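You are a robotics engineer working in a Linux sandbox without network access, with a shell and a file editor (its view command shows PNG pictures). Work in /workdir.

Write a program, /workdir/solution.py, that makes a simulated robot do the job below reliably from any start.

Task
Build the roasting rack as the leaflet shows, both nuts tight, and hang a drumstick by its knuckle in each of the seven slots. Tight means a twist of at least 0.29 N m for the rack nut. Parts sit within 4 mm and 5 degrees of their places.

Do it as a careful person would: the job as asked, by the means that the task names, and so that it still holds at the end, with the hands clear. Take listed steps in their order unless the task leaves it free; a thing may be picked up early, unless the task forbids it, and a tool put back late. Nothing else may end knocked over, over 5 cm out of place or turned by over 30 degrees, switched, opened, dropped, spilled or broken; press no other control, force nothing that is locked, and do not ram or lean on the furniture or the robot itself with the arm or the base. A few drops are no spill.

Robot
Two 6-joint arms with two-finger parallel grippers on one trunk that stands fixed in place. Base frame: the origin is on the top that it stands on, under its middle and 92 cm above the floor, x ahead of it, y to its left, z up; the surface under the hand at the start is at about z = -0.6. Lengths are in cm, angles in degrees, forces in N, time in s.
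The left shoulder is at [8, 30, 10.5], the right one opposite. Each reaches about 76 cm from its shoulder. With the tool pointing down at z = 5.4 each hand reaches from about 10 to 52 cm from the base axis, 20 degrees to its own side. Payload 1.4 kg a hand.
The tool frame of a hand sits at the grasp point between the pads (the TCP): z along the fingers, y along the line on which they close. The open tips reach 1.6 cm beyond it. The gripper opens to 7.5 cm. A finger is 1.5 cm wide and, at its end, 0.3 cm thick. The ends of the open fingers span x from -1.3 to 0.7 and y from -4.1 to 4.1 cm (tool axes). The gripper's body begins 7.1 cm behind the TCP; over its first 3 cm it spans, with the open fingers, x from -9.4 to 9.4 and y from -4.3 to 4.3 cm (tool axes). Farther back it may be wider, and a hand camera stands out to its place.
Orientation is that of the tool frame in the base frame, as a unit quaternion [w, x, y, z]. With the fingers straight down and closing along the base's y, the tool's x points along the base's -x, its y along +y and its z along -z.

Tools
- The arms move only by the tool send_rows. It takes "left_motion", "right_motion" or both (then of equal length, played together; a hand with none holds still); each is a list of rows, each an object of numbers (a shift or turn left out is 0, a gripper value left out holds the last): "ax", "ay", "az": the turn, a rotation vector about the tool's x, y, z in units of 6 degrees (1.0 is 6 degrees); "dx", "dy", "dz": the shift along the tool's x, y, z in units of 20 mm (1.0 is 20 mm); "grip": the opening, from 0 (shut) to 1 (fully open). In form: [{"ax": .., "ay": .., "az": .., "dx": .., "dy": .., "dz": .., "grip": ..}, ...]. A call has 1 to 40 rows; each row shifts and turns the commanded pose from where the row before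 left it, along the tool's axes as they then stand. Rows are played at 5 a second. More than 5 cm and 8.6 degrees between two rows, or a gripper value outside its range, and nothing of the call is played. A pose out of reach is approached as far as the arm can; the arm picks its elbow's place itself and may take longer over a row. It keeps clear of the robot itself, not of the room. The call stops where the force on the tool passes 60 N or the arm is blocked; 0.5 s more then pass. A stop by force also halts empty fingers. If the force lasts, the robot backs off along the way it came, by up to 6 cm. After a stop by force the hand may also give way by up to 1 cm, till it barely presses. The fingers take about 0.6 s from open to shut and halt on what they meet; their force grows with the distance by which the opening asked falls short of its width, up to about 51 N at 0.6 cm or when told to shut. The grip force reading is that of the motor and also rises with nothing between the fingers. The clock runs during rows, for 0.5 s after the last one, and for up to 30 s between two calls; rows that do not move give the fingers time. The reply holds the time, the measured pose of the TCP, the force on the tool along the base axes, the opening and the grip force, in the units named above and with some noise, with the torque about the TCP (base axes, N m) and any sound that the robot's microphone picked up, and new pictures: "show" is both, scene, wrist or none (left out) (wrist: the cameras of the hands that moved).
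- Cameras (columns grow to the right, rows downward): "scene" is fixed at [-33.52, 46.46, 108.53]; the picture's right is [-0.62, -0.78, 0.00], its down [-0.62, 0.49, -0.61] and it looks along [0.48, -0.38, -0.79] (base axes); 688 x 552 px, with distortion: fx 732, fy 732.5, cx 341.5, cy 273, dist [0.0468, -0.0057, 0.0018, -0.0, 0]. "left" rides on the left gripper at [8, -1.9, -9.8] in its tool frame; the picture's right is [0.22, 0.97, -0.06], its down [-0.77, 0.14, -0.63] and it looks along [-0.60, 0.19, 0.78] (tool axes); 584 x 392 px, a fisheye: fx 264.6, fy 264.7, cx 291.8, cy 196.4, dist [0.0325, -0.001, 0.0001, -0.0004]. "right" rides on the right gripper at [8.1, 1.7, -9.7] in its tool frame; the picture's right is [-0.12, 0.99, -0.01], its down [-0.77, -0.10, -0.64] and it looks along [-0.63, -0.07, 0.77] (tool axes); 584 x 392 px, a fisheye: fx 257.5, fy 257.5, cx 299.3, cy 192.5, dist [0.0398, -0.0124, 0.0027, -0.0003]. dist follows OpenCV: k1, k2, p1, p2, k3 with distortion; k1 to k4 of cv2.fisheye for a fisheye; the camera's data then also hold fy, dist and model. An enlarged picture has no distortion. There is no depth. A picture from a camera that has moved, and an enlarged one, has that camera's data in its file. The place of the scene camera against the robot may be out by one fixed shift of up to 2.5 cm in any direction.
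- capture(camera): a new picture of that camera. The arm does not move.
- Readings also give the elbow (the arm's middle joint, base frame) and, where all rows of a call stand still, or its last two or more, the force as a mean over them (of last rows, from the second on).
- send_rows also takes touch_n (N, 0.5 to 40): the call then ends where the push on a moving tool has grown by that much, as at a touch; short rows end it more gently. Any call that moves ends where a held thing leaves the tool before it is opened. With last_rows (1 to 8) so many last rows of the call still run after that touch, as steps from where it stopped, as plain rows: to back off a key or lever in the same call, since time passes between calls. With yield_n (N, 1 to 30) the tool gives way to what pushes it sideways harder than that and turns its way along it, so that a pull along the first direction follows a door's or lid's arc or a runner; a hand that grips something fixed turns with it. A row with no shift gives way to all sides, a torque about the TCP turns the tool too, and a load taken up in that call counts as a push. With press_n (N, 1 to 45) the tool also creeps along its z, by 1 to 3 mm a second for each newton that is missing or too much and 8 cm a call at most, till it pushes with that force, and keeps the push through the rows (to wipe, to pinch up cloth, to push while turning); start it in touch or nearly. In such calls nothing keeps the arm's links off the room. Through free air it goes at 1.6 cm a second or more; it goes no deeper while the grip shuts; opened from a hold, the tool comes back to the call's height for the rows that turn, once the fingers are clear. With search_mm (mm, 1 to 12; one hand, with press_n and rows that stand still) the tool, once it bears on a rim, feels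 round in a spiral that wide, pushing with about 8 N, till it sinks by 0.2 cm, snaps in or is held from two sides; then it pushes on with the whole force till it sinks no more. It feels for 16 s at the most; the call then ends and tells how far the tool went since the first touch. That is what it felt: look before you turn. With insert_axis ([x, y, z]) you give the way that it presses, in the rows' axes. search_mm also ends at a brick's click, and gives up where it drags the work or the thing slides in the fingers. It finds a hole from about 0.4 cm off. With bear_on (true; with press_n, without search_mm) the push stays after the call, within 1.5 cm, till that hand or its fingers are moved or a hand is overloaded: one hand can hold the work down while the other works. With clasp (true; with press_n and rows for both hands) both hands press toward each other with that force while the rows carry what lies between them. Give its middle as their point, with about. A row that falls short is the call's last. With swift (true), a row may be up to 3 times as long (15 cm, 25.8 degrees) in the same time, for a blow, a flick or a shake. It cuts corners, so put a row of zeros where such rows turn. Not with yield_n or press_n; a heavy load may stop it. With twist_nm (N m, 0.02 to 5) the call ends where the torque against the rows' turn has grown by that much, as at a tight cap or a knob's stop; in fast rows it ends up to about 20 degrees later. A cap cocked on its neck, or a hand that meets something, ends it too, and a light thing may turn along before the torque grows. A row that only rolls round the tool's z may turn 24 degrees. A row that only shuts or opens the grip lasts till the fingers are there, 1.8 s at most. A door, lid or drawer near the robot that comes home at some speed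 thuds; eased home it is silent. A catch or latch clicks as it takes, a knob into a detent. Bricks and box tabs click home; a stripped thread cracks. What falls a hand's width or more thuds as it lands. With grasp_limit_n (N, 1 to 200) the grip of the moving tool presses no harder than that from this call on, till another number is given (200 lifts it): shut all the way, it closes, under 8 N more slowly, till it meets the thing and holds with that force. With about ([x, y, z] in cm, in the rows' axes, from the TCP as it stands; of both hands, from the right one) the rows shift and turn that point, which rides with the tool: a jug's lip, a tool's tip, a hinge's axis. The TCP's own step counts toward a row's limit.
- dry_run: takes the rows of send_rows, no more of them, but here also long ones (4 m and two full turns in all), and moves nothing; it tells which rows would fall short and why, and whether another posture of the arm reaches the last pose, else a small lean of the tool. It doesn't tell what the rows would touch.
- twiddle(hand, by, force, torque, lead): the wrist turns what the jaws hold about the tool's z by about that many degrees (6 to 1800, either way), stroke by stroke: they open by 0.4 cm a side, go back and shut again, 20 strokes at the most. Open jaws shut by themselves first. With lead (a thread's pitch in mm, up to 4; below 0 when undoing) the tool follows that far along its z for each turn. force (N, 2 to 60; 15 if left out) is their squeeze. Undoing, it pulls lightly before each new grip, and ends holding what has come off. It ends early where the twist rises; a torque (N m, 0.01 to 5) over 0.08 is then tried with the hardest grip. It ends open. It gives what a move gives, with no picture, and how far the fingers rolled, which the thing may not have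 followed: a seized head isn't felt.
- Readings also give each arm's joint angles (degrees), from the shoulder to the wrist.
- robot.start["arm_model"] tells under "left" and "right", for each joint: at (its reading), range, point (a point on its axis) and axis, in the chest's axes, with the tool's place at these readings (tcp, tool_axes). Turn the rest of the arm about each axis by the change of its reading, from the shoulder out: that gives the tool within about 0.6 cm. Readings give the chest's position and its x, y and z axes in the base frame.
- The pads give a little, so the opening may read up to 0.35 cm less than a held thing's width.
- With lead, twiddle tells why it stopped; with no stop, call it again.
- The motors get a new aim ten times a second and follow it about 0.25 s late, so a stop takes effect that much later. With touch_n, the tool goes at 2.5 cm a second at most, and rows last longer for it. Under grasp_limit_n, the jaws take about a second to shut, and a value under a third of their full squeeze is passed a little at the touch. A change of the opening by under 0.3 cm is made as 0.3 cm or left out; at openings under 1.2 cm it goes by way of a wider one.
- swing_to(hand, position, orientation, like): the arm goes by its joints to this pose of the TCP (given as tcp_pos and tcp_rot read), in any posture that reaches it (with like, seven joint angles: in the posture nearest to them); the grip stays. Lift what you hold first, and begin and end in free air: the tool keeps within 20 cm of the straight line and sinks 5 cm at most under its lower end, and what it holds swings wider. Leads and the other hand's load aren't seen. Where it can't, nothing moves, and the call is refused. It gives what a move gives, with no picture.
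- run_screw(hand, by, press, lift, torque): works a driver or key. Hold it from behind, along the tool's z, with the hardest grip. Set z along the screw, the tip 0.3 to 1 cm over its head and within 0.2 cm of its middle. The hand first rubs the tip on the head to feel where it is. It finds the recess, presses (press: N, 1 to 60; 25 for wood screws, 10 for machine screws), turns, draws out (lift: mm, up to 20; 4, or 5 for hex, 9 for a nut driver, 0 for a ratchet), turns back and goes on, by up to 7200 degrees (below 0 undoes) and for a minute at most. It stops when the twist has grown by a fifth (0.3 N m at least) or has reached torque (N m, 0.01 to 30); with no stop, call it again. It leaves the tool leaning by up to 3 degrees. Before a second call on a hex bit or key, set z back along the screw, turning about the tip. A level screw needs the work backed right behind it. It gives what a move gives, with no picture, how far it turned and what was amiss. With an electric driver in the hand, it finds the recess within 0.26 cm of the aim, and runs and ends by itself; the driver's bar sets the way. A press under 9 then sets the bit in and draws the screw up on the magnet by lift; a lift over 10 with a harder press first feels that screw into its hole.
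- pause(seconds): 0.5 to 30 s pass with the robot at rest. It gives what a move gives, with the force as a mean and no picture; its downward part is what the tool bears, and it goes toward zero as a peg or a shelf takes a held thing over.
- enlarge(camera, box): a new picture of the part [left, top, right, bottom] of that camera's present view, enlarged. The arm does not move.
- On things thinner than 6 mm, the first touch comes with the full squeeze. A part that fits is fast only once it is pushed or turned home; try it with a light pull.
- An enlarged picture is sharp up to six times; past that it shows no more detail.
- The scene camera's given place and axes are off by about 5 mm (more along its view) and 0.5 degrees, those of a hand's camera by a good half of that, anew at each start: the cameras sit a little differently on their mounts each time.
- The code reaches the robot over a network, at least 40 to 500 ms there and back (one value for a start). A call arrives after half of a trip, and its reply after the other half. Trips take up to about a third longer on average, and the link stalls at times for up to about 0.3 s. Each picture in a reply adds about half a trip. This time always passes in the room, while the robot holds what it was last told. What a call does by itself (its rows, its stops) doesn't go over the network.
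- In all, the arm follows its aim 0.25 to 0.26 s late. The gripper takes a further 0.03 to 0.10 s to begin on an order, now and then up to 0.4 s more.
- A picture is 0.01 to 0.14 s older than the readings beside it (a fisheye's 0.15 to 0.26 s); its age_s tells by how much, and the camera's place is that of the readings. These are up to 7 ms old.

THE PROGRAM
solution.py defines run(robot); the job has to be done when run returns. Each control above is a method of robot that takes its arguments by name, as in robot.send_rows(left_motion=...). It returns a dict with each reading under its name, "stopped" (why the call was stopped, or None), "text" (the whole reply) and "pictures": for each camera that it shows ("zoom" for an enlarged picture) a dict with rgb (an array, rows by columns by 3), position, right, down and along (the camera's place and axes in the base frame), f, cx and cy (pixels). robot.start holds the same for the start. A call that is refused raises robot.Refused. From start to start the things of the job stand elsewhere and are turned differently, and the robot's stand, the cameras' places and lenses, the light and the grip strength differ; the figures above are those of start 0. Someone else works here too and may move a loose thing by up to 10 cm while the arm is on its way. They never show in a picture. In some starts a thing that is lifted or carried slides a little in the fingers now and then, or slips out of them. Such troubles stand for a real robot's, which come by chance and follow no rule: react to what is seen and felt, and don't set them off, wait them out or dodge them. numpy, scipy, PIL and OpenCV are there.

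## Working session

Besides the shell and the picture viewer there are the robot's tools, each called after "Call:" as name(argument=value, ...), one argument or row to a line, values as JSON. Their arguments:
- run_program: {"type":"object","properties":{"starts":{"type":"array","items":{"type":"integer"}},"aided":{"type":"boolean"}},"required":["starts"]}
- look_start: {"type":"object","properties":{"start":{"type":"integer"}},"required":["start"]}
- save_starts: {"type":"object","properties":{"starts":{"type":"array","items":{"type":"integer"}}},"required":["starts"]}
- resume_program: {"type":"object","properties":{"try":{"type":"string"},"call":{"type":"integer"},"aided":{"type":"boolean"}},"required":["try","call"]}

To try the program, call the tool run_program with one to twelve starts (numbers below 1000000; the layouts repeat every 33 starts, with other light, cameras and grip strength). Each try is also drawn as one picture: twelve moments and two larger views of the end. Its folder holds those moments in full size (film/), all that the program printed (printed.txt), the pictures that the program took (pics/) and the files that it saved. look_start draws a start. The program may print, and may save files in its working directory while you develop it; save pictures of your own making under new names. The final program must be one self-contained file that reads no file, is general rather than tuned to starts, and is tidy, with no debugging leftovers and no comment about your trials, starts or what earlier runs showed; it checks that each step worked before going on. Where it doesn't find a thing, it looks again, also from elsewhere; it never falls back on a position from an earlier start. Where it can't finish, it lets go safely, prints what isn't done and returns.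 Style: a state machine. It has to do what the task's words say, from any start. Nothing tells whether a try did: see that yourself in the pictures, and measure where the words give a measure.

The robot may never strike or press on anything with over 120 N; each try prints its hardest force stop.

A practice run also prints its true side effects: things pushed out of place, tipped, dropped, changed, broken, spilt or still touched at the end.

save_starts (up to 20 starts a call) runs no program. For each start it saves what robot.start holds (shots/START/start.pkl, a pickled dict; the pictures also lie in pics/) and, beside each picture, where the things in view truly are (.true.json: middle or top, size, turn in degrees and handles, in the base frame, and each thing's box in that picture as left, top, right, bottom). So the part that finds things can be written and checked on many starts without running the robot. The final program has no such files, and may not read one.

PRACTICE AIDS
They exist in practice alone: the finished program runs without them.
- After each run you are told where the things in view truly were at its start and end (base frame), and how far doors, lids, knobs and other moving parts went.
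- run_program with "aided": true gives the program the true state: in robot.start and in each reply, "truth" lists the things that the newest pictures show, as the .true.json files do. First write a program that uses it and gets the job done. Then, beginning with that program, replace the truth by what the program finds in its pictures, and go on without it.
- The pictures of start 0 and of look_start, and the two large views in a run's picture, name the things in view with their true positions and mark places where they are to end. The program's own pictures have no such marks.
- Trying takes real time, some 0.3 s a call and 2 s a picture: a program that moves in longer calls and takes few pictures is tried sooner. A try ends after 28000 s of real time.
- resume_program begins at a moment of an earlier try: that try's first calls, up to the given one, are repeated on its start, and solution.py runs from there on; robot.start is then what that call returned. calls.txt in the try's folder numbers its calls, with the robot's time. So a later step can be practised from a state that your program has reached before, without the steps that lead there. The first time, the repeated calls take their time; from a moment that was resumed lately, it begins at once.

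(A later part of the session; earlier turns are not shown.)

Call:
run_program(
  starts=[139,107,108,110,111,112,114,116,121,135],
)

```text
start 139: the program ran to its end; ended at 2244 s after 1431 calls; force stops 0; side effects: none; picture: runs/039_start139/film.png
truly, at the start (base frame, cm): drip tray middle [21.5, -11.8, 1.2], turned -90.0 degrees; rack post middle [33.7, 0.8, 8.5], turned -91.0 degrees; rack post middle [33.9, -23.7, 8.5], turned -1.0 degrees; slotted rail middle [42.5, -11.7, 1.9], turned 79.0 degrees; chicken drumstick middle [25.8, 13.8, 2.2], turned -175.0 degrees; chicken drumstick middle [33.1, 14.4, 2.2], turned -175.0 degrees; chicken drumstick middle [19.3, -37.6, 2.2], turned 0.0 degrees; chicken drumstick middle [26.1, -37.6, 2.2], turned 0.0 degrees; chicken drumstick middle [32.9, -37.6, 2.2], turned 0.0 degrees; chicken drumstick middle [39.7, -37.6, 2.2], turned 0.0 degrees; rack nut middle [33.5, -3.3, 1.4], turned 50.0 degrees; rack nut middle [35.2, -16.3, 1.4], turned 75.0 degrees; long chicken board middle [29.5, -37.7, 0.0], turned -90.0 degrees; kettle middle [38.6, 35.6, 11.0], turned -88.0 degrees; kettle lid middle [38.5, 38.4, 21.1], turned to -0.0 degrees (shut 0.0, open 82.0); kettle base middle [38.5, 38.7, 0.8], turned -88.0 degrees
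truly, at the end (base frame, cm): drip tray middle [21.5, -11.9, 1.2], turned -90.0 degrees; rack post middle [21.5, -24.8, 8.1], turned 178.0 degrees; slotted rail middle [21.4, -11.8, 14.6], turned -90.0 degrees; chicken drumstick middle [23.5, -5.5, 9.9], turned -135.0 degrees; chicken drumstick middle [23.3, -11.8, 9.9], turned -165.0 degrees; chicken drumstick middle [19.5, -2.5, 9.9], turned -135.0 degrees; chicken drumstick middle [19.2, -8.7, 9.9], turned 105.0 degrees; chicken drumstick middle [23.2, -18.0, 9.9], turned 118.0 degrees; chicken drumstick middle [19.4, -14.9, 9.9], turned 136.0 degrees; chicken drumstick middle [19.2, -21.1, 9.9], turned 90.0 degrees; rack nut middle [21.5, -24.8, 15.7], turned -160.0 degrees; rack nut middle [21.4, 1.0, 15.7], turned -168.0 degrees; kettle lid middle [38.5, 38.4, 21.1], turned to -0.0 degrees (shut 0.0, open 82.0); kettle middle [38.6, 35.6, 11.0], turned -88.0 degrees; kettle switch middle [29.0, 32.8, 3.4], turned to 0.0 degrees (shut 0.0, open 14.0); long chicken board middle [29.5, -37.7, 0.0], turned -90.0 degrees
truly, parts that move: kettle lid turns from 0 (shut) to 82 (open) degrees: -0 at the start, -0 to -0 on the way, -0 at the end; kettle switch turns from 0 (shut) to 14 (open) degrees: 0 at the start, 0 to 0 on the way, 0 at the end; front left burner knob turns from 0 (shut) to 180 (open) degrees: 0 at the start, 0 to 0 on the way, 0 at the end; top left unit drawer slides from 0 (shut) to 475 (open) mm: 0 at the start, 0 to 0 on the way, 0 at the end; back left burner knob turns from 0 (shut) to 180 (open) degrees: 0 at the start, 0 to 0 on the way, 0 at the end
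hang_drumstick: the rail is not where it was
Done: the rack is built and loaded.

start 107: the program ran to its end; ended at 2312 s after 1261 calls; force stops 0; side effects: none; picture: runs/039_start107/film.png
truly, at the start (base frame, cm): drip tray middle [22.3, -6.9, 0.5], turned -99.0 degrees; rack post middle [35.4, -0.6, 7.3], turned 85.0 degrees; rack post middle [35.7, -21.8, 7.3], turned 93.0 degrees; slotted rail middle [43.3, -10.4, 1.2], turned -93.0 degrees; chicken drumstick middle [18.8, 17.7, 1.5], turned 173.0 degrees; chicken drumstick middle [26.3, 16.8, 1.5], turned 173.0 degrees; chicken drumstick middle [33.8, 15.9, 1.5], turned 173.0 degrees; chicken drumstick middle [16.4, -33.8, 1.5], turned -10.0 degrees; chicken drumstick middle [23.2, -35.0, 1.5], turned -10.0 degrees; chicken drumstick middle [29.9, -36.3, 1.5], turned -10.0 degrees; chicken drumstick middle [36.6, -37.5, 1.5], turned -10.0 degrees; rack nut middle [34.4, -4.8, 0.7], turned 19.0 degrees; rack nut middle [36.4, -17.3, 0.7], turned -148.0 degrees; kettle switch middle [36.4, 35.2, 2.8], turned to 0.0 degrees (shut 0.0, open 14.0); kettle middle [46.2, 36.6, 10.4], turned -96.0 degrees; long chicken board middle [27.6, -35.0, -0.6], turned -104.0 degrees
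truly, at the end (base frame, cm): drip tray middle [22.3, -6.9, 0.5], turned -100.0 degrees; rack post middle [20.3, -18.8, 6.9], turned 79.0 degrees; slotted rail middle [22.2, -6.9, 13.0], turned -100.0 degrees; chicken drumstick middle [21.8, 1.8, 8.6], turned 35.0 degrees; chicken drumstick middle [25.0, -1.5, 8.6], turned 80.0 degrees; chicken drumstick middle [20.8, -3.7, 8.6], turned 40.0 degrees; chicken drumstick middle [22.9, -12.9, 8.6], turned 97.0 degrees; chicken drumstick middle [24.0, -7.2, 8.6], turned 97.0 degrees; chicken drumstick middle [18.8, -15.1, 8.6], turned 119.0 degrees; chicken drumstick middle [19.9, -9.4, 8.6], turned 105.0 degrees; rack nut middle [24.3, 5.0, 14.0], turned 1.0 degrees; rack nut middle [20.3, -18.8, 14.0], turned 112.0 degrees; kettle lid middle [46.5, 39.4, 20.5], turned to -0.0 degrees (shut 0.0, open 82.0); kettle switch middle [36.4, 35.2, 2.8], turned to 0.0 degrees (shut 0.0, open 14.0); long chicken board middle [27.6, -35.0, -0.6], turned -104.0 degrees; kettle middle [46.2, 36.6, 10.4], turned -96.0 degrees
truly, parts that move: kettle switch turns from 0 (shut) to 14 (open) degrees: 0 at the start, 0 to 0 on the way, 0 at the end; kettle lid turns from 0 (shut) to 82 (open) degrees: -0 at the start, -0 to -0 on the way, -0 at the end; front left burner knob turns from 0 (shut) to 180 (open) degrees: 0 at the start, 0 to 0 on the way, 0 at the end; top left unit drawer slides from 0 (shut) to 475 (open) mm: 0 at the start, 0 to 0 on the way, 0 at the end
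lay_rail: the tray is not where it was
lay_rail: the tray is not where it was
Done: the rack is built and loaded.

start 108: the program ran to its end; ended at 2146 s after 1299 calls; force stops 0; side effects: none; picture: runs/039_start108/film.png
truly, at the start (base frame, cm): drip tray middle [18.1, -15.1, 0.6], turned -77.0 degrees; rack post middle [30.8, 0.4, 7.8], turned 101.0 degrees; rack post middle [34.6, -21.5, 7.8], turned 94.0 degrees; slotted rail middle [41.0, -9.6, 1.3], turned -87.0 degrees; chicken drumstick middle [10.5, 9.6, 1.6], turned -173.0 degrees; chicken drumstick middle [17.4, 10.4, 1.6], turned -173.0 degrees; chicken drumstick middle [24.3, 11.3, 1.6], turned -173.0 degrees; chicken drumstick middle [20.7, -40.0, 1.6], turned 9.0 degrees; chicken drumstick middle [27.9, -38.8, 1.6], turned 9.0 degrees; chicken drumstick middle [35.1, -37.6, 1.6], turned 9.0 degrees; chicken drumstick middle [42.3, -36.4, 1.6], turned 9.0 degrees; rack nut middle [32.4, -7.0, 0.8], turned 89.0 degrees; rack nut middle [34.0, -14.1, 0.8], turned -125.0 degrees; kettle middle [31.5, 34.4, 10.4], turned -82.0 degrees; kettle lid middle [31.1, 37.2, 20.5], turned to -0.0 degrees (shut 0.0, open 82.0); kettle base middle [31.1, 37.5, 0.2], turned -81.0 degrees
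truly, at the end (base frame, cm): drip tray middle [18.1, -15.2, 0.6], turned -77.0 degrees; rack post middle [21.0, -27.5, 7.4], turned 102.0 degrees; slotted rail middle [18.1, -15.2, 13.8], turned -77.0 degrees; chicken drumstick middle [17.0, -18.5, 9.1], turned 109.0 degrees; chicken drumstick middle [15.4, -12.9, 9.1], turned 132.0 degrees; chicken drumstick middle [18.7, -8.8, 9.1], turned 90.0 degrees; chicken drumstick middle [17.9, -24.6, 9.1], turned 131.0 degrees; chicken drumstick middle [21.2, -20.7, 9.1], turned 111.0 degrees; chicken drumstick middle [14.1, -6.7, 9.1], turned 163.0 degrees; chicken drumstick middle [19.8, -14.8, 9.2], turned 132.0 degrees; rack nut middle [15.2, -2.8, 14.9], turned 85.0 degrees; rack nut middle [21.0, -27.5, 14.9], turned -83.0 degrees; kettle lid middle [31.1, 37.2, 20.5], turned to -0.0 degrees (shut 0.0, open 82.0); kettle middle [31.5, 34.4, 10.4], turned -82.0 degrees; kettle switch middle [22.2, 30.7, 2.9], turned to 0.0 degrees (shut 0.0, open 14.0); kettle base middle [31.1, 37.5, 0.2], turned -81.0 degrees
truly, parts that move: kettle lid turns from 0 (shut) to 82 (open) degrees: -0 at the start, -0 to -0 on the way, -0 at the end; kettle switch turns from 0 (shut) to 14 (open) degrees: 0 at the start, 0 to 0 on the way, 0 at the end; top left unit drawer slides from 0 (shut) to 475 (open) mm: 0 at the start, 0 to 0 on the way, 0 at the end; front left burner knob turns from 0 (shut) to 180 (open) degrees: 0 at the start, 0 to 0 on the way, 0 at the end
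fit_nut: the post is not where it was
Done: the rack is built and loaded.

start 110: the program did not end by itself; ended at 1940 s after 1211 calls; force stops 0; side effects: none; picture: runs/039_start110/film.png
truly, at the start (base frame, cm): drip tray middle [23.4, -13.4, 0.7], turned -93.0 degrees; rack post middle [36.1, -2.0, 7.7], turned 93.0 degrees; rack post middle [36.1, -23.6, 7.7], turned 77.0 degrees; slotted rail middle [45.1, -13.6, 1.4], turned -79.0 degrees; chicken drumstick middle [23.4, 10.3, 1.7], turned -177.0 degrees; chicken drumstick middle [31.5, 11.8, 1.7], turned -27.0 degrees; chicken drumstick middle [38.0, 8.6, 1.7], turned 143.0 degrees; chicken drumstick middle [17.7, -42.0, 1.7], turned -174.0 degrees; chicken drumstick middle [25.5, -40.7, 1.7], turned 171.0 degrees; chicken drumstick middle [31.1, -38.3, 1.7], turned -9.0 degrees; chicken drumstick middle [38.6, -41.4, 1.7], turned -169.0 degrees; rack nut middle [35.1, -11.8, 0.8], turned -14.0 degrees; rack nut middle [35.3, -19.2, 0.8], turned 14.0 degrees; kettle switch middle [37.2, 29.7, 2.9], turned to 0.0 degrees (shut 0.0, open 14.0); kettle middle [47.0, 31.4, 10.5], turned -94.0 degrees; kettle lid middle [47.2, 34.2, 20.6], turned to -0.0 degrees (shut 0.0, open 82.0)
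truly, at the end (base frame, cm): drip tray middle [23.4, -13.4, 0.7], turned -93.0 degrees; rack post middle [24.0, -0.9, 7.3], turned 85.0 degrees; slotted rail middle [23.1, -13.3, 13.6], turned -93.0 degrees; chicken drumstick middle [23.4, 10.3, 1.7], turned -177.0 degrees; chicken drumstick middle [21.5, -10.3, 9.0], turned 72.0 degrees; chicken drumstick middle [21.8, -4.3, 9.0], turned 72.0 degrees; chicken drumstick middle [17.7, -42.1, 1.7], turned -174.0 degrees; chicken drumstick middle [12.7, -15.8, 2.0], turned 76.0 degrees; chicken drumstick middle [20.2, -22.0, 9.0], turned 162.0 degrees; chicken drumstick middle [19.8, -16.2, 9.0], turned 102.0 degrees; rack nut middle [22.5, -25.9, 14.7], turned 110.0 degrees; rack nut middle [23.8, -0.9, 14.7], turned 93.0 degrees; kettle lid middle [47.2, 34.2, 20.6], turned to -0.0 degrees (shut 0.0, open 82.0); rack parts board middle [41.3, -13.5, 0.6], turned -87.0 degrees; kettle switch middle [37.2, 29.7, 2.9], turned to 0.0 degrees (shut 0.0, open 14.0); kettle middle [47.0, 31.4, 10.5], turned -94.0 degrees
truly, parts that move: kettle switch turns from 0 (shut) to 14 (open) degrees: 0 at the start, 0 to 0 on the way, 0 at the end; kettle lid turns from 0 (shut) to 82 (open) degrees: -0 at the start, -0 to -0 on the way, -0 at the end; front left burner knob turns from 0 (shut) to 180 (open) degrees: 0 at the start, 0 to 0 on the way, 0 at the end
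fit_nut: the nut is not where it was
reseat_drumstick: the fingers have missed the knuckle

start 111: the program ran to its end; ended at 1936 s after 1134 calls; force stops 0; side effects: none; picture: runs/039_start111/film.png
truly, at the start (base frame, cm): drip tray middle [19.1, 0.7, 1.2], turned -104.0 degrees; rack post middle [38.1, 9.8, 7.7], turned 75.0 degrees; rack post middle [32.6, -11.3, 7.7], turned 75.0 degrees; slotted rail middle [42.4, -3.0, 1.9], turned 75.0 degrees; chicken drumstick middle [21.9, 24.4, 2.2], turned -16.0 degrees; chicken drumstick middle [29.8, 24.5, 2.2], turned 5.0 degrees; chicken drumstick middle [35.7, 22.3, 2.2], turned -5.0 degrees; chicken drumstick middle [18.1, -26.1, 2.1], turned -3.0 degrees; chicken drumstick middle [25.5, -26.5, 2.1], turned -3.0 degrees; chicken drumstick middle [32.9, -26.9, 2.1], turned -3.0 degrees; chicken drumstick middle [40.2, -27.3, 2.1], turned -3.0 degrees; rack nut middle [38.1, 2.8, 1.4], turned -15.0 degrees; rack nut middle [33.7, -6.0, 1.4], turned -171.0 degrees; long chicken board middle [30.7, -28.1, 0.2], turned -108.0 degrees; short chicken board middle [27.9, 24.1, 0.2], turned -95.0 degrees; kettle switch middle [38.1, 41.9, 3.6], turned to 0.0 degrees (shut 0.0, open 14.0)
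truly, at the end (base frame, cm): drip tray middle [19.1, 0.7, 1.2], turned -104.0 degrees; rack post middle [21.9, 11.8, 7.3], turned -18.0 degrees; rack post middle [16.3, -10.5, 7.3], turned 164.0 degrees; slotted rail middle [19.0, 0.8, 13.2], turned -104.0 degrees; chicken drumstick middle [22.1, 5.7, 8.9], turned 76.0 degrees; chicken drumstick middle [17.8, 4.1, 8.9], turned 61.0 degrees; chicken drumstick middle [19.1, 9.3, 8.9], turned 86.0 degrees; chicken drumstick middle [19.5, -5.1, 8.9], turned 103.0 degrees; chicken drumstick middle [15.1, -6.8, 8.9], turned -149.0 degrees; chicken drumstick middle [16.6, -1.5, 8.9], turned -149.0 degrees; chicken drumstick middle [20.7, 0.4, 8.9], turned 92.0 degrees; rack nut middle [21.8, 11.8, 14.1], turned -179.0 degrees; rack nut middle [16.3, -10.5, 14.1], turned 41.0 degrees; kettle lid middle [48.3, 46.1, 21.3], turned to -0.0 degrees (shut 0.0, open 82.0); kettle switch middle [38.1, 41.9, 3.6], turned to 0.0 degrees (shut 0.0, open 14.0); front left burner knob middle [18.1, -47.3, 0.6], turned to 0.0 degrees (shut 0.0, open 180.0)
truly, parts that move: kettle switch turns from 0 (shut) to 14 (open) degrees: 0 at the start, 0 to 0 on the way, 0 at the end; kettle lid turns from 0 (shut) to 82 (open) degrees: -0 at the start, -0 to -0 on the way, -0 at the end; front left burner knob turns from 0 (shut) to 180 (open) degrees: 0 at the start, 0 to 0 on the way, 0 at the end; back left burner knob turns from 0 (shut) to 180 (open) degrees: 0 at the start, 0 to 0 on the way, 0 at the end; top left unit drawer slides from 0 (shut) to 475 (open) mm: 0 at the start, 0 to 0 on the way, 0 at the end
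Done: the rack is built and loaded.

start 112: the program ran to its end; ended at 2064 s after 1207 calls; force stops 0; side effects: none; picture: runs/039_start112/film.png
truly, at the start (base frame, cm): drip tray middle [25.0, -1.1, 1.2], turned -91.0 degrees; rack post middle [38.2, 8.0, 7.9], turned 93.0 degrees; rack post middle [41.5, -13.6, 7.9], turned 89.0 degrees; slotted rail middle [46.6, -2.8, 1.9], turned 102.0 degrees; chicken drumstick middle [21.1, 23.7, 2.2], turned 179.0 degrees; chicken drumstick middle [28.5, 23.7, 2.2], turned 179.0 degrees; chicken drumstick middle [35.8, 23.6, 2.2], turned 179.0 degrees; chicken drumstick middle [19.5, -27.9, 2.2], turned 17.0 degrees; chicken drumstick middle [27.4, -29.5, 2.2], turned -170.0 degrees; chicken drumstick middle [36.4, -31.0, 2.2], turned 36.0 degrees; chicken drumstick middle [43.8, -32.3, 2.2], turned 2.0 degrees; rack nut middle [39.7, 2.8, 1.4], turned 48.0 degrees; rack nut middle [40.3, -5.9, 1.4], turned 29.0 degrees; long chicken board middle [31.5, -30.9, 0.2], turned -98.0 degrees; short chicken board middle [28.5, 23.8, 0.2], turned -91.0 degrees; kettle switch middle [34.5, 43.0, 3.6], turned to 0.0 degrees (shut 0.0, open 14.0)
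truly, at the end (base frame, cm): drip tray middle [25.0, -1.1, 1.2], turned -91.0 degrees; rack post middle [25.2, 10.8, 7.5], turned -3.0 degrees; rack post middle [24.9, -13.0, 7.5], turned 88.0 degrees; slotted rail middle [25.1, -1.1, 13.5], turned -91.0 degrees; chicken drumstick middle [23.4, 1.8, 9.2], turned 51.0 degrees; chicken drumstick middle [23.5, 7.5, 9.2], turned 74.0 degrees; chicken drumstick middle [26.9, 4.6, 9.2], turned 104.0 degrees; chicken drumstick middle [26.8, -6.8, 9.2], turned 104.0 degrees; chicken drumstick middle [22.9, -3.9, 9.2], turned 104.0 degrees; chicken drumstick middle [23.2, -9.6, 9.2], turned 104.0 degrees; chicken drumstick middle [26.9, -1.1, 9.2], turned 104.0 degrees; rack nut middle [24.9, -13.0, 14.5], turned 23.0 degrees; rack nut middle [25.2, 10.8, 14.5], turned 90.0 degrees; kettle lid middle [44.3, 48.1, 21.2], turned to -0.0 degrees (shut 0.0, open 82.0); kettle switch middle [34.5, 43.0, 3.6], turned to 0.0 degrees (shut 0.0, open 14.0); front left burner knob middle [22.7, -47.7, 0.5], turned to 0.0 degrees (shut 0.0, open 180.0)
truly, parts that move: kettle switch turns from 0 (shut) to 14 (open) degrees: 0 at the start, 0 to 0 on the way, 0 at the end; kettle lid turns from 0 (shut) to 82 (open) degrees: -0 at the start, -0 to -0 on the way, -0 at the end; front left burner knob turns from 0 (shut) to 180 (open) degrees: 0 at the start, 0 to 0 on the way, 0 at the end; top left unit drawer slides from 0 (shut) to 475 (open) mm: 0 at the start, 0 to 0 on the way, 0 at the end; back left burner knob turns from 0 (shut) to 180 (open) degrees: 0 at the start, 0 to 0 on the way, 0 at the end
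Done: the rack is built and loaded.

start 114: the program ran to its end; ended at 2382 s after 1212 calls; force stops 0; side effects: none; picture: runs/039_start114/film.png
truly, at the start (base frame, cm): drip tray middle [21.3, -17.6, 1.1], turned -95.0 degrees; rack post middle [35.6, -6.9, 8.3], turned 85.0 degrees; rack post middle [33.5, -31.1, 8.3], turned 85.0 degrees; slotted rail middle [42.2, -19.8, 1.8], turned 90.0 degrees; chicken drumstick middle [20.9, 7.3, 2.1], turned 175.0 degrees; chicken drumstick middle [28.1, 6.6, 2.1], turned 175.0 degrees; chicken drumstick middle [35.3, 5.9, 2.1], turned 175.0 degrees; chicken drumstick middle [15.2, -42.4, 2.0], turned -6.0 degrees; chicken drumstick middle [22.4, -43.2, 2.0], turned -6.0 degrees; chicken drumstick middle [29.7, -43.9, 2.0], turned -6.0 degrees; chicken drumstick middle [36.9, -44.6, 2.0], turned -6.0 degrees; rack nut middle [34.1, -14.2, 1.2], turned -122.0 degrees; rack nut middle [32.7, -18.7, 1.2], turned 170.0 degrees; rack parts board middle [39.3, -19.4, 1.0], turned -95.0 degrees; kettle switch middle [35.3, 25.1, 3.3], turned to 0.0 degrees (shut 0.0, open 14.0); kettle middle [45.1, 26.5, 10.9], turned -96.0 degrees
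truly, at the end (base frame, cm): drip tray middle [22.2, -14.5, 1.1], turned -112.0 degrees; rack post middle [17.3, -26.3, 7.9], turned 68.0 degrees; slotted rail middle [21.8, -14.2, 14.3], turned -112.0 degrees; chicken drumstick middle [16.9, -20.3, 2.0], turned 62.0 degrees; chicken drumstick middle [25.9, -9.3, 9.7], turned 83.0 degrees; chicken drumstick middle [21.4, -20.7, 9.7], turned 72.0 degrees; chicken drumstick middle [23.4, -15.0, 9.7], turned 115.0 degrees; chicken drumstick middle [20.8, -10.7, 9.6], turned 103.0 degrees; chicken drumstick middle [18.3, -16.2, 9.5], turned 113.0 degrees; chicken drumstick middle [23.1, -4.9, 9.6], turned 83.0 degrees; rack nut middle [17.1, -26.2, 15.4], turned 121.0 degrees; long chicken board middle [24.9, -46.4, -0.1], turned -102.0 degrees; rack parts board middle [39.8, -19.7, 1.0], turned -97.0 degrees; front left burner knob middle [15.3, -64.1, 0.3], turned to 0.0 degrees (shut 0.0, open 180.0); top left unit drawer middle [8.6, -33.8, -14.0], slid to 0.0 (shut 0.0, open 47.5); roasting rack leaflet middle [60.5, -19.7, 12.8], turned -96.0 degrees
truly, parts that move: kettle switch turns from 0 (shut) to 14 (open) degrees: 0 at the start, 0 to 0 on the way, 0 at the end; kettle lid turns from 0 (shut) to 82 (open) degrees: -0 at the start, -0 to -0 on the way, -0 at the end; top left unit drawer slides from 0 (shut) to 475 (open) mm: 0 at the start, 0 to 0 on the way, 0 at the end; front left burner knob turns from 0 (shut) to 180 (open) degrees: 0 at the start, 0 to 0 on the way, 0 at the end
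lay_rail: the rail is not where it was
hang_drumstick: the drumstick has moved
hang_drumstick: the drumstick has moved
hang_drumstick: the drumstick has moved
hang_drumstick: the right arm fell short
hang_drumstick: no hand can move the drumstick
hang_drumstick: no hand can move the drumstick
hang_drumstick: no hand can move the drumstick
hang_drumstick: the drumstick is not where it was
hang_drumstick: no hand can move the drumstick
CUT

start 116: the program did not end by itself; ended at 1148 s after 721 calls; force stops 0; side effects: roast nut is still touched; roast rail is still touched; picture: runs/039_start116/film.png
truly, at the start (base frame, cm): drip tray middle [19.8, -14.3, 0.6], turned -79.0 degrees; rack post middle [33.3, -1.9, 7.1], turned 93.0 degrees; rack post middle [34.4, -24.0, 7.1], turned 93.0 degrees; slotted rail middle [41.1, -12.8, 1.2], turned 92.0 degrees; chicken drumstick middle [15.7, 8.1, 1.5], turned 4.0 degrees; chicken drumstick middle [22.1, 10.1, 1.5], turned 11.0 degrees; chicken drumstick middle [30.0, 13.1, 1.5], turned -174.0 degrees; chicken drumstick middle [21.5, -42.5, 1.5], turned -175.0 degrees; chicken drumstick middle [32.3, -41.8, 1.5], turned -151.0 degrees; chicken drumstick middle [37.5, -39.2, 1.5], turned 36.0 degrees; chicken drumstick middle [47.3, -38.7, 1.5], turned 1.0 degrees; rack nut middle [35.2, -6.3, 0.7], turned 158.0 degrees; rack nut middle [35.6, -17.5, 0.7], turned 39.0 degrees; kettle middle [31.9, 35.2, 10.5], turned -77.0 degrees; kettle lid middle [31.4, 37.9, 20.6], turned to -0.0 degrees (shut 0.0, open 82.0); long chicken board middle [34.4, -41.0, -0.5], turned -87.0 degrees
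truly, at the end (base frame, cm): drip tray middle [19.7, -14.6, 0.6], turned -79.0 degrees; rack post middle [17.5, -3.1, 6.7], turned -171.0 degrees; rack post middle [21.7, -26.1, 6.7], turned 99.0 degrees; slotted rail middle [19.4, -14.7, 12.6], turned -80.0 degrees; chicken drumstick middle [15.7, 8.1, 1.5], turned 4.0 degrees; chicken drumstick middle [22.1, 10.1, 1.5], turned 11.0 degrees; chicken drumstick middle [30.0, 13.1, 1.5], turned -174.0 degrees; chicken drumstick middle [21.5, -42.5, 1.5], turned -175.0 degrees; chicken drumstick middle [32.3, -41.8, 1.5], turned -151.0 degrees; chicken drumstick middle [37.5, -39.2, 1.5], turned 36.0 degrees; chicken drumstick middle [47.3, -38.7, 1.5], turned 1.0 degrees; rack nut middle [17.3, -3.2, 13.6], turned -160.0 degrees; rack nut middle [21.6, -26.1, 13.6], turned -1.0 degrees; short chicken board middle [21.5, 10.7, -0.5], turned -77.0 degrees; rack parts board middle [38.1, -12.7, 0.5], turned -87.0 degrees; long chicken board middle [34.4, -41.0, -0.5], turned -87.0 degrees
truly, parts that move: kettle lid turns from 0 (shut) to 82 (open) degrees: -0 at the start, -0 to -0 on the way, -0 at the end; kettle switch turns from 0 (shut) to 14 (open) degrees: 0 at the start, 0 to 0 on the way, 0 at the end; front left burner knob turns from 0 (shut) to 180 (open) degrees: 0 at the start, 0 to 0 on the way, 0 at the end

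start 121: the program ran to its end; ended at 2600 s after 1518 calls; force stops 0; side effects: drumstick is still touched; picture: runs/039_start121/film.png
truly, at the start (base frame, cm): drip tray middle [21.2, -12.6, 1.5], turned -90.0 degrees; rack post middle [32.5, -4.7, 8.2], turned -78.0 degrees; rack post middle [38.0, -28.6, 8.2], turned 94.0 degrees; slotted rail middle [42.8, -13.8, 2.1], turned -72.0 degrees; chicken drumstick middle [23.2, 11.3, 2.4], turned -3.0 degrees; chicken drumstick middle [31.6, 11.9, 2.4], turned 6.0 degrees; chicken drumstick middle [38.0, 9.5, 2.4], turned 15.0 degrees; chicken drumstick middle [17.1, -41.0, 2.4], turned -1.0 degrees; chicken drumstick middle [24.9, -41.1, 2.4], turned 161.0 degrees; chicken drumstick middle [33.5, -43.6, 2.4], turned -152.0 degrees; chicken drumstick middle [41.0, -44.5, 2.4], turned 171.0 degrees; rack nut middle [33.1, -10.3, 1.6], turned 118.0 degrees; rack nut middle [36.6, -22.1, 1.6], turned 62.0 degrees; kettle switch middle [35.3, 29.0, 3.8], turned to 0.0 degrees (shut 0.0, open 14.0); front left burner knob middle [17.7, -60.7, 0.8], turned to 0.0 degrees (shut 0.0, open 180.0); kettle middle [45.1, 30.7, 11.4], turned -94.0 degrees
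truly, at the end (base frame, cm): drip tray middle [21.2, -12.7, 1.5], turned -90.0 degrees; rack post middle [21.0, -24.6, 7.8], turned -93.0 degrees; rack post middle [21.2, -0.7, 7.8], turned 178.0 degrees; slotted rail middle [20.9, -12.6, 13.9], turned -90.0 degrees; chicken drumstick middle [23.2, 11.3, 2.4], turned -3.0 degrees; chicken drumstick middle [31.6, 11.9, 2.4], turned 6.0 degrees; chicken drumstick middle [19.2, -4.0, 9.4], turned 45.0 degrees; chicken drumstick middle [14.1, -21.7, 4.1], turned 110.0 degrees; chicken drumstick middle [19.1, -9.8, 9.4], turned 104.0 degrees; chicken drumstick middle [33.5, -43.6, 2.4], turned -152.0 degrees; chicken drumstick middle [19.3, -15.5, 9.4], turned 104.0 degrees; rack nut middle [21.1, -0.7, 14.9], turned -13.0 degrees; rack nut middle [20.9, -24.6, 14.9], turned -174.0 degrees; kettle lid middle [45.3, 33.5, 21.5], turned to -0.0 degrees (shut 0.0, open 82.0); kettle switch middle [35.3, 29.0, 3.8], turned to 0.0 degrees (shut 0.0, open 14.0); long chicken board middle [29.3, -42.1, 0.4], turned -96.0 degrees
truly, parts that move: kettle switch turns from 0 (shut) to 14 (open) degrees: 0 at the start, 0 to 0 on the way, 0 at the end; front left burner knob turns from 0 (shut) to 180 (open) degrees: 0 at the start, 0 to 0 on the way, 0 at the end; kettle lid turns from 0 (shut) to 82 (open) degrees: -0 at the start, -0 to -0 on the way, -0 at the end; top left unit drawer slides from 0 (shut) to 475 (open) mm: 0 at the start, 0 to 0 on the way, 0 at the end; dial turns from 0 (shut) to 355 (open) degrees: 0 at the start, 0 to 0 on the way, 0 at the end
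stand_post: the post does not go in
lay_rail: stopped in row 1 (right hand): the held thing left the tool; the commanded pose is now the measured one
hang_drumstick: no hand can move the drumstick
hang_drumstick: no hand can move the drumstick
hang_drumstick: no hand can move the drumstick
hang_drumstick: no hand can move the drumstick
hang_drumstick: no hand can move the drumstick
hang_drumstick: no hand can move the drumstick
hang_drumstick: no hand can move the drumstick
hang_drumstick: no hand can move the drumstick
CUT

start 135: the program ran to its end; ended at 2596 s after 1680 calls; force stops 0; side effects: none; picture: runs/039_start135/film.png
truly, at the start (base frame, cm): drip tray middle [23.1, -5.4, 0.7], turned -96.0 degrees; rack post middle [36.2, 5.9, 8.1], turned 84.0 degrees; rack post middle [33.8, -18.9, 8.1], turned 84.0 degrees; slotted rail middle [43.1, -7.6, 1.4], turned 91.0 degrees; chicken drumstick middle [21.3, 18.6, 1.8], turned -13.0 degrees; chicken drumstick middle [30.4, 20.6, 1.8], turned 0.0 degrees; chicken drumstick middle [38.2, 18.5, 1.8], turned 164.0 degrees; chicken drumstick middle [17.4, -30.8, 1.7], turned -6.0 degrees; chicken drumstick middle [24.5, -31.5, 1.7], turned -6.0 degrees; chicken drumstick middle [31.7, -32.2, 1.7], turned -6.0 degrees; chicken drumstick middle [38.9, -33.0, 1.7], turned -6.0 degrees; rack nut middle [36.4, 0.8, 0.9], turned 61.0 degrees; rack nut middle [34.6, -10.8, 0.9], turned -106.0 degrees; long chicken board middle [31.2, -32.9, -0.5], turned -92.0 degrees; short chicken board middle [29.1, 19.1, -0.4], turned -96.0 degrees; kettle switch middle [37.2, 37.7, 2.9], turned to 0.0 degrees (shut 0.0, open 14.0)
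truly, at the end (base frame, cm): drip tray middle [22.9, -5.1, 0.7], turned -96.0 degrees; rack post middle [24.2, 7.9, 7.7], turned -8.0 degrees; rack post middle [21.6, -18.2, 7.7], turned 83.0 degrees; slotted rail middle [22.8, -5.0, 14.3], turned -96.0 degrees; chicken drumstick middle [21.5, 4.5, 9.5], turned -141.0 degrees; chicken drumstick middle [24.7, -5.2, 9.5], turned 99.0 degrees; chicken drumstick middle [25.3, 1.0, 9.5], turned 99.0 degrees; chicken drumstick middle [24.0, -11.4, 9.5], turned 117.0 degrees; chicken drumstick middle [20.8, -1.7, 9.5], turned 129.0 degrees; chicken drumstick middle [20.0, -7.9, 9.5], turned 99.0 degrees; chicken drumstick middle [19.6, -14.1, 9.5], turned 129.0 degrees; rack nut middle [24.1, 8.0, 15.4], turned -68.0 degrees; rack nut middle [21.5, -18.2, 15.4], turned 27.0 degrees; kettle lid middle [47.4, 42.0, 20.6], turned to -0.0 degrees (shut 0.0, open 82.0); kettle switch middle [37.2, 37.7, 2.9], turned to 0.0 degrees (shut 0.0, open 14.0); front left burner knob middle [17.5, -51.5, -0.1], turned to 0.0 degrees (shut 0.0, open 180.0)
truly, parts that move: kettle switch turns from 0 (shut) to 14 (open) degrees: 0 at the start, 0 to 0 on the way, 0 at the end; kettle lid turns from 0 (shut) to 82 (open) degrees: -0 at the start, -0 to -0 on the way, -0 at the end; front left burner knob turns from 0 (shut) to 180 (open) degrees: 0 at the start, 0 to 0 on the way, 0 at the end; top left unit drawer slides from 0 (shut) to 475 (open) mm: 0 at the start, 0 to 0 on the way, 0 at the end
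lay_rail: the tray is not where it was
hang_drumstick: the drumstick is not where it was
Done: the rack is built and loaded.
```

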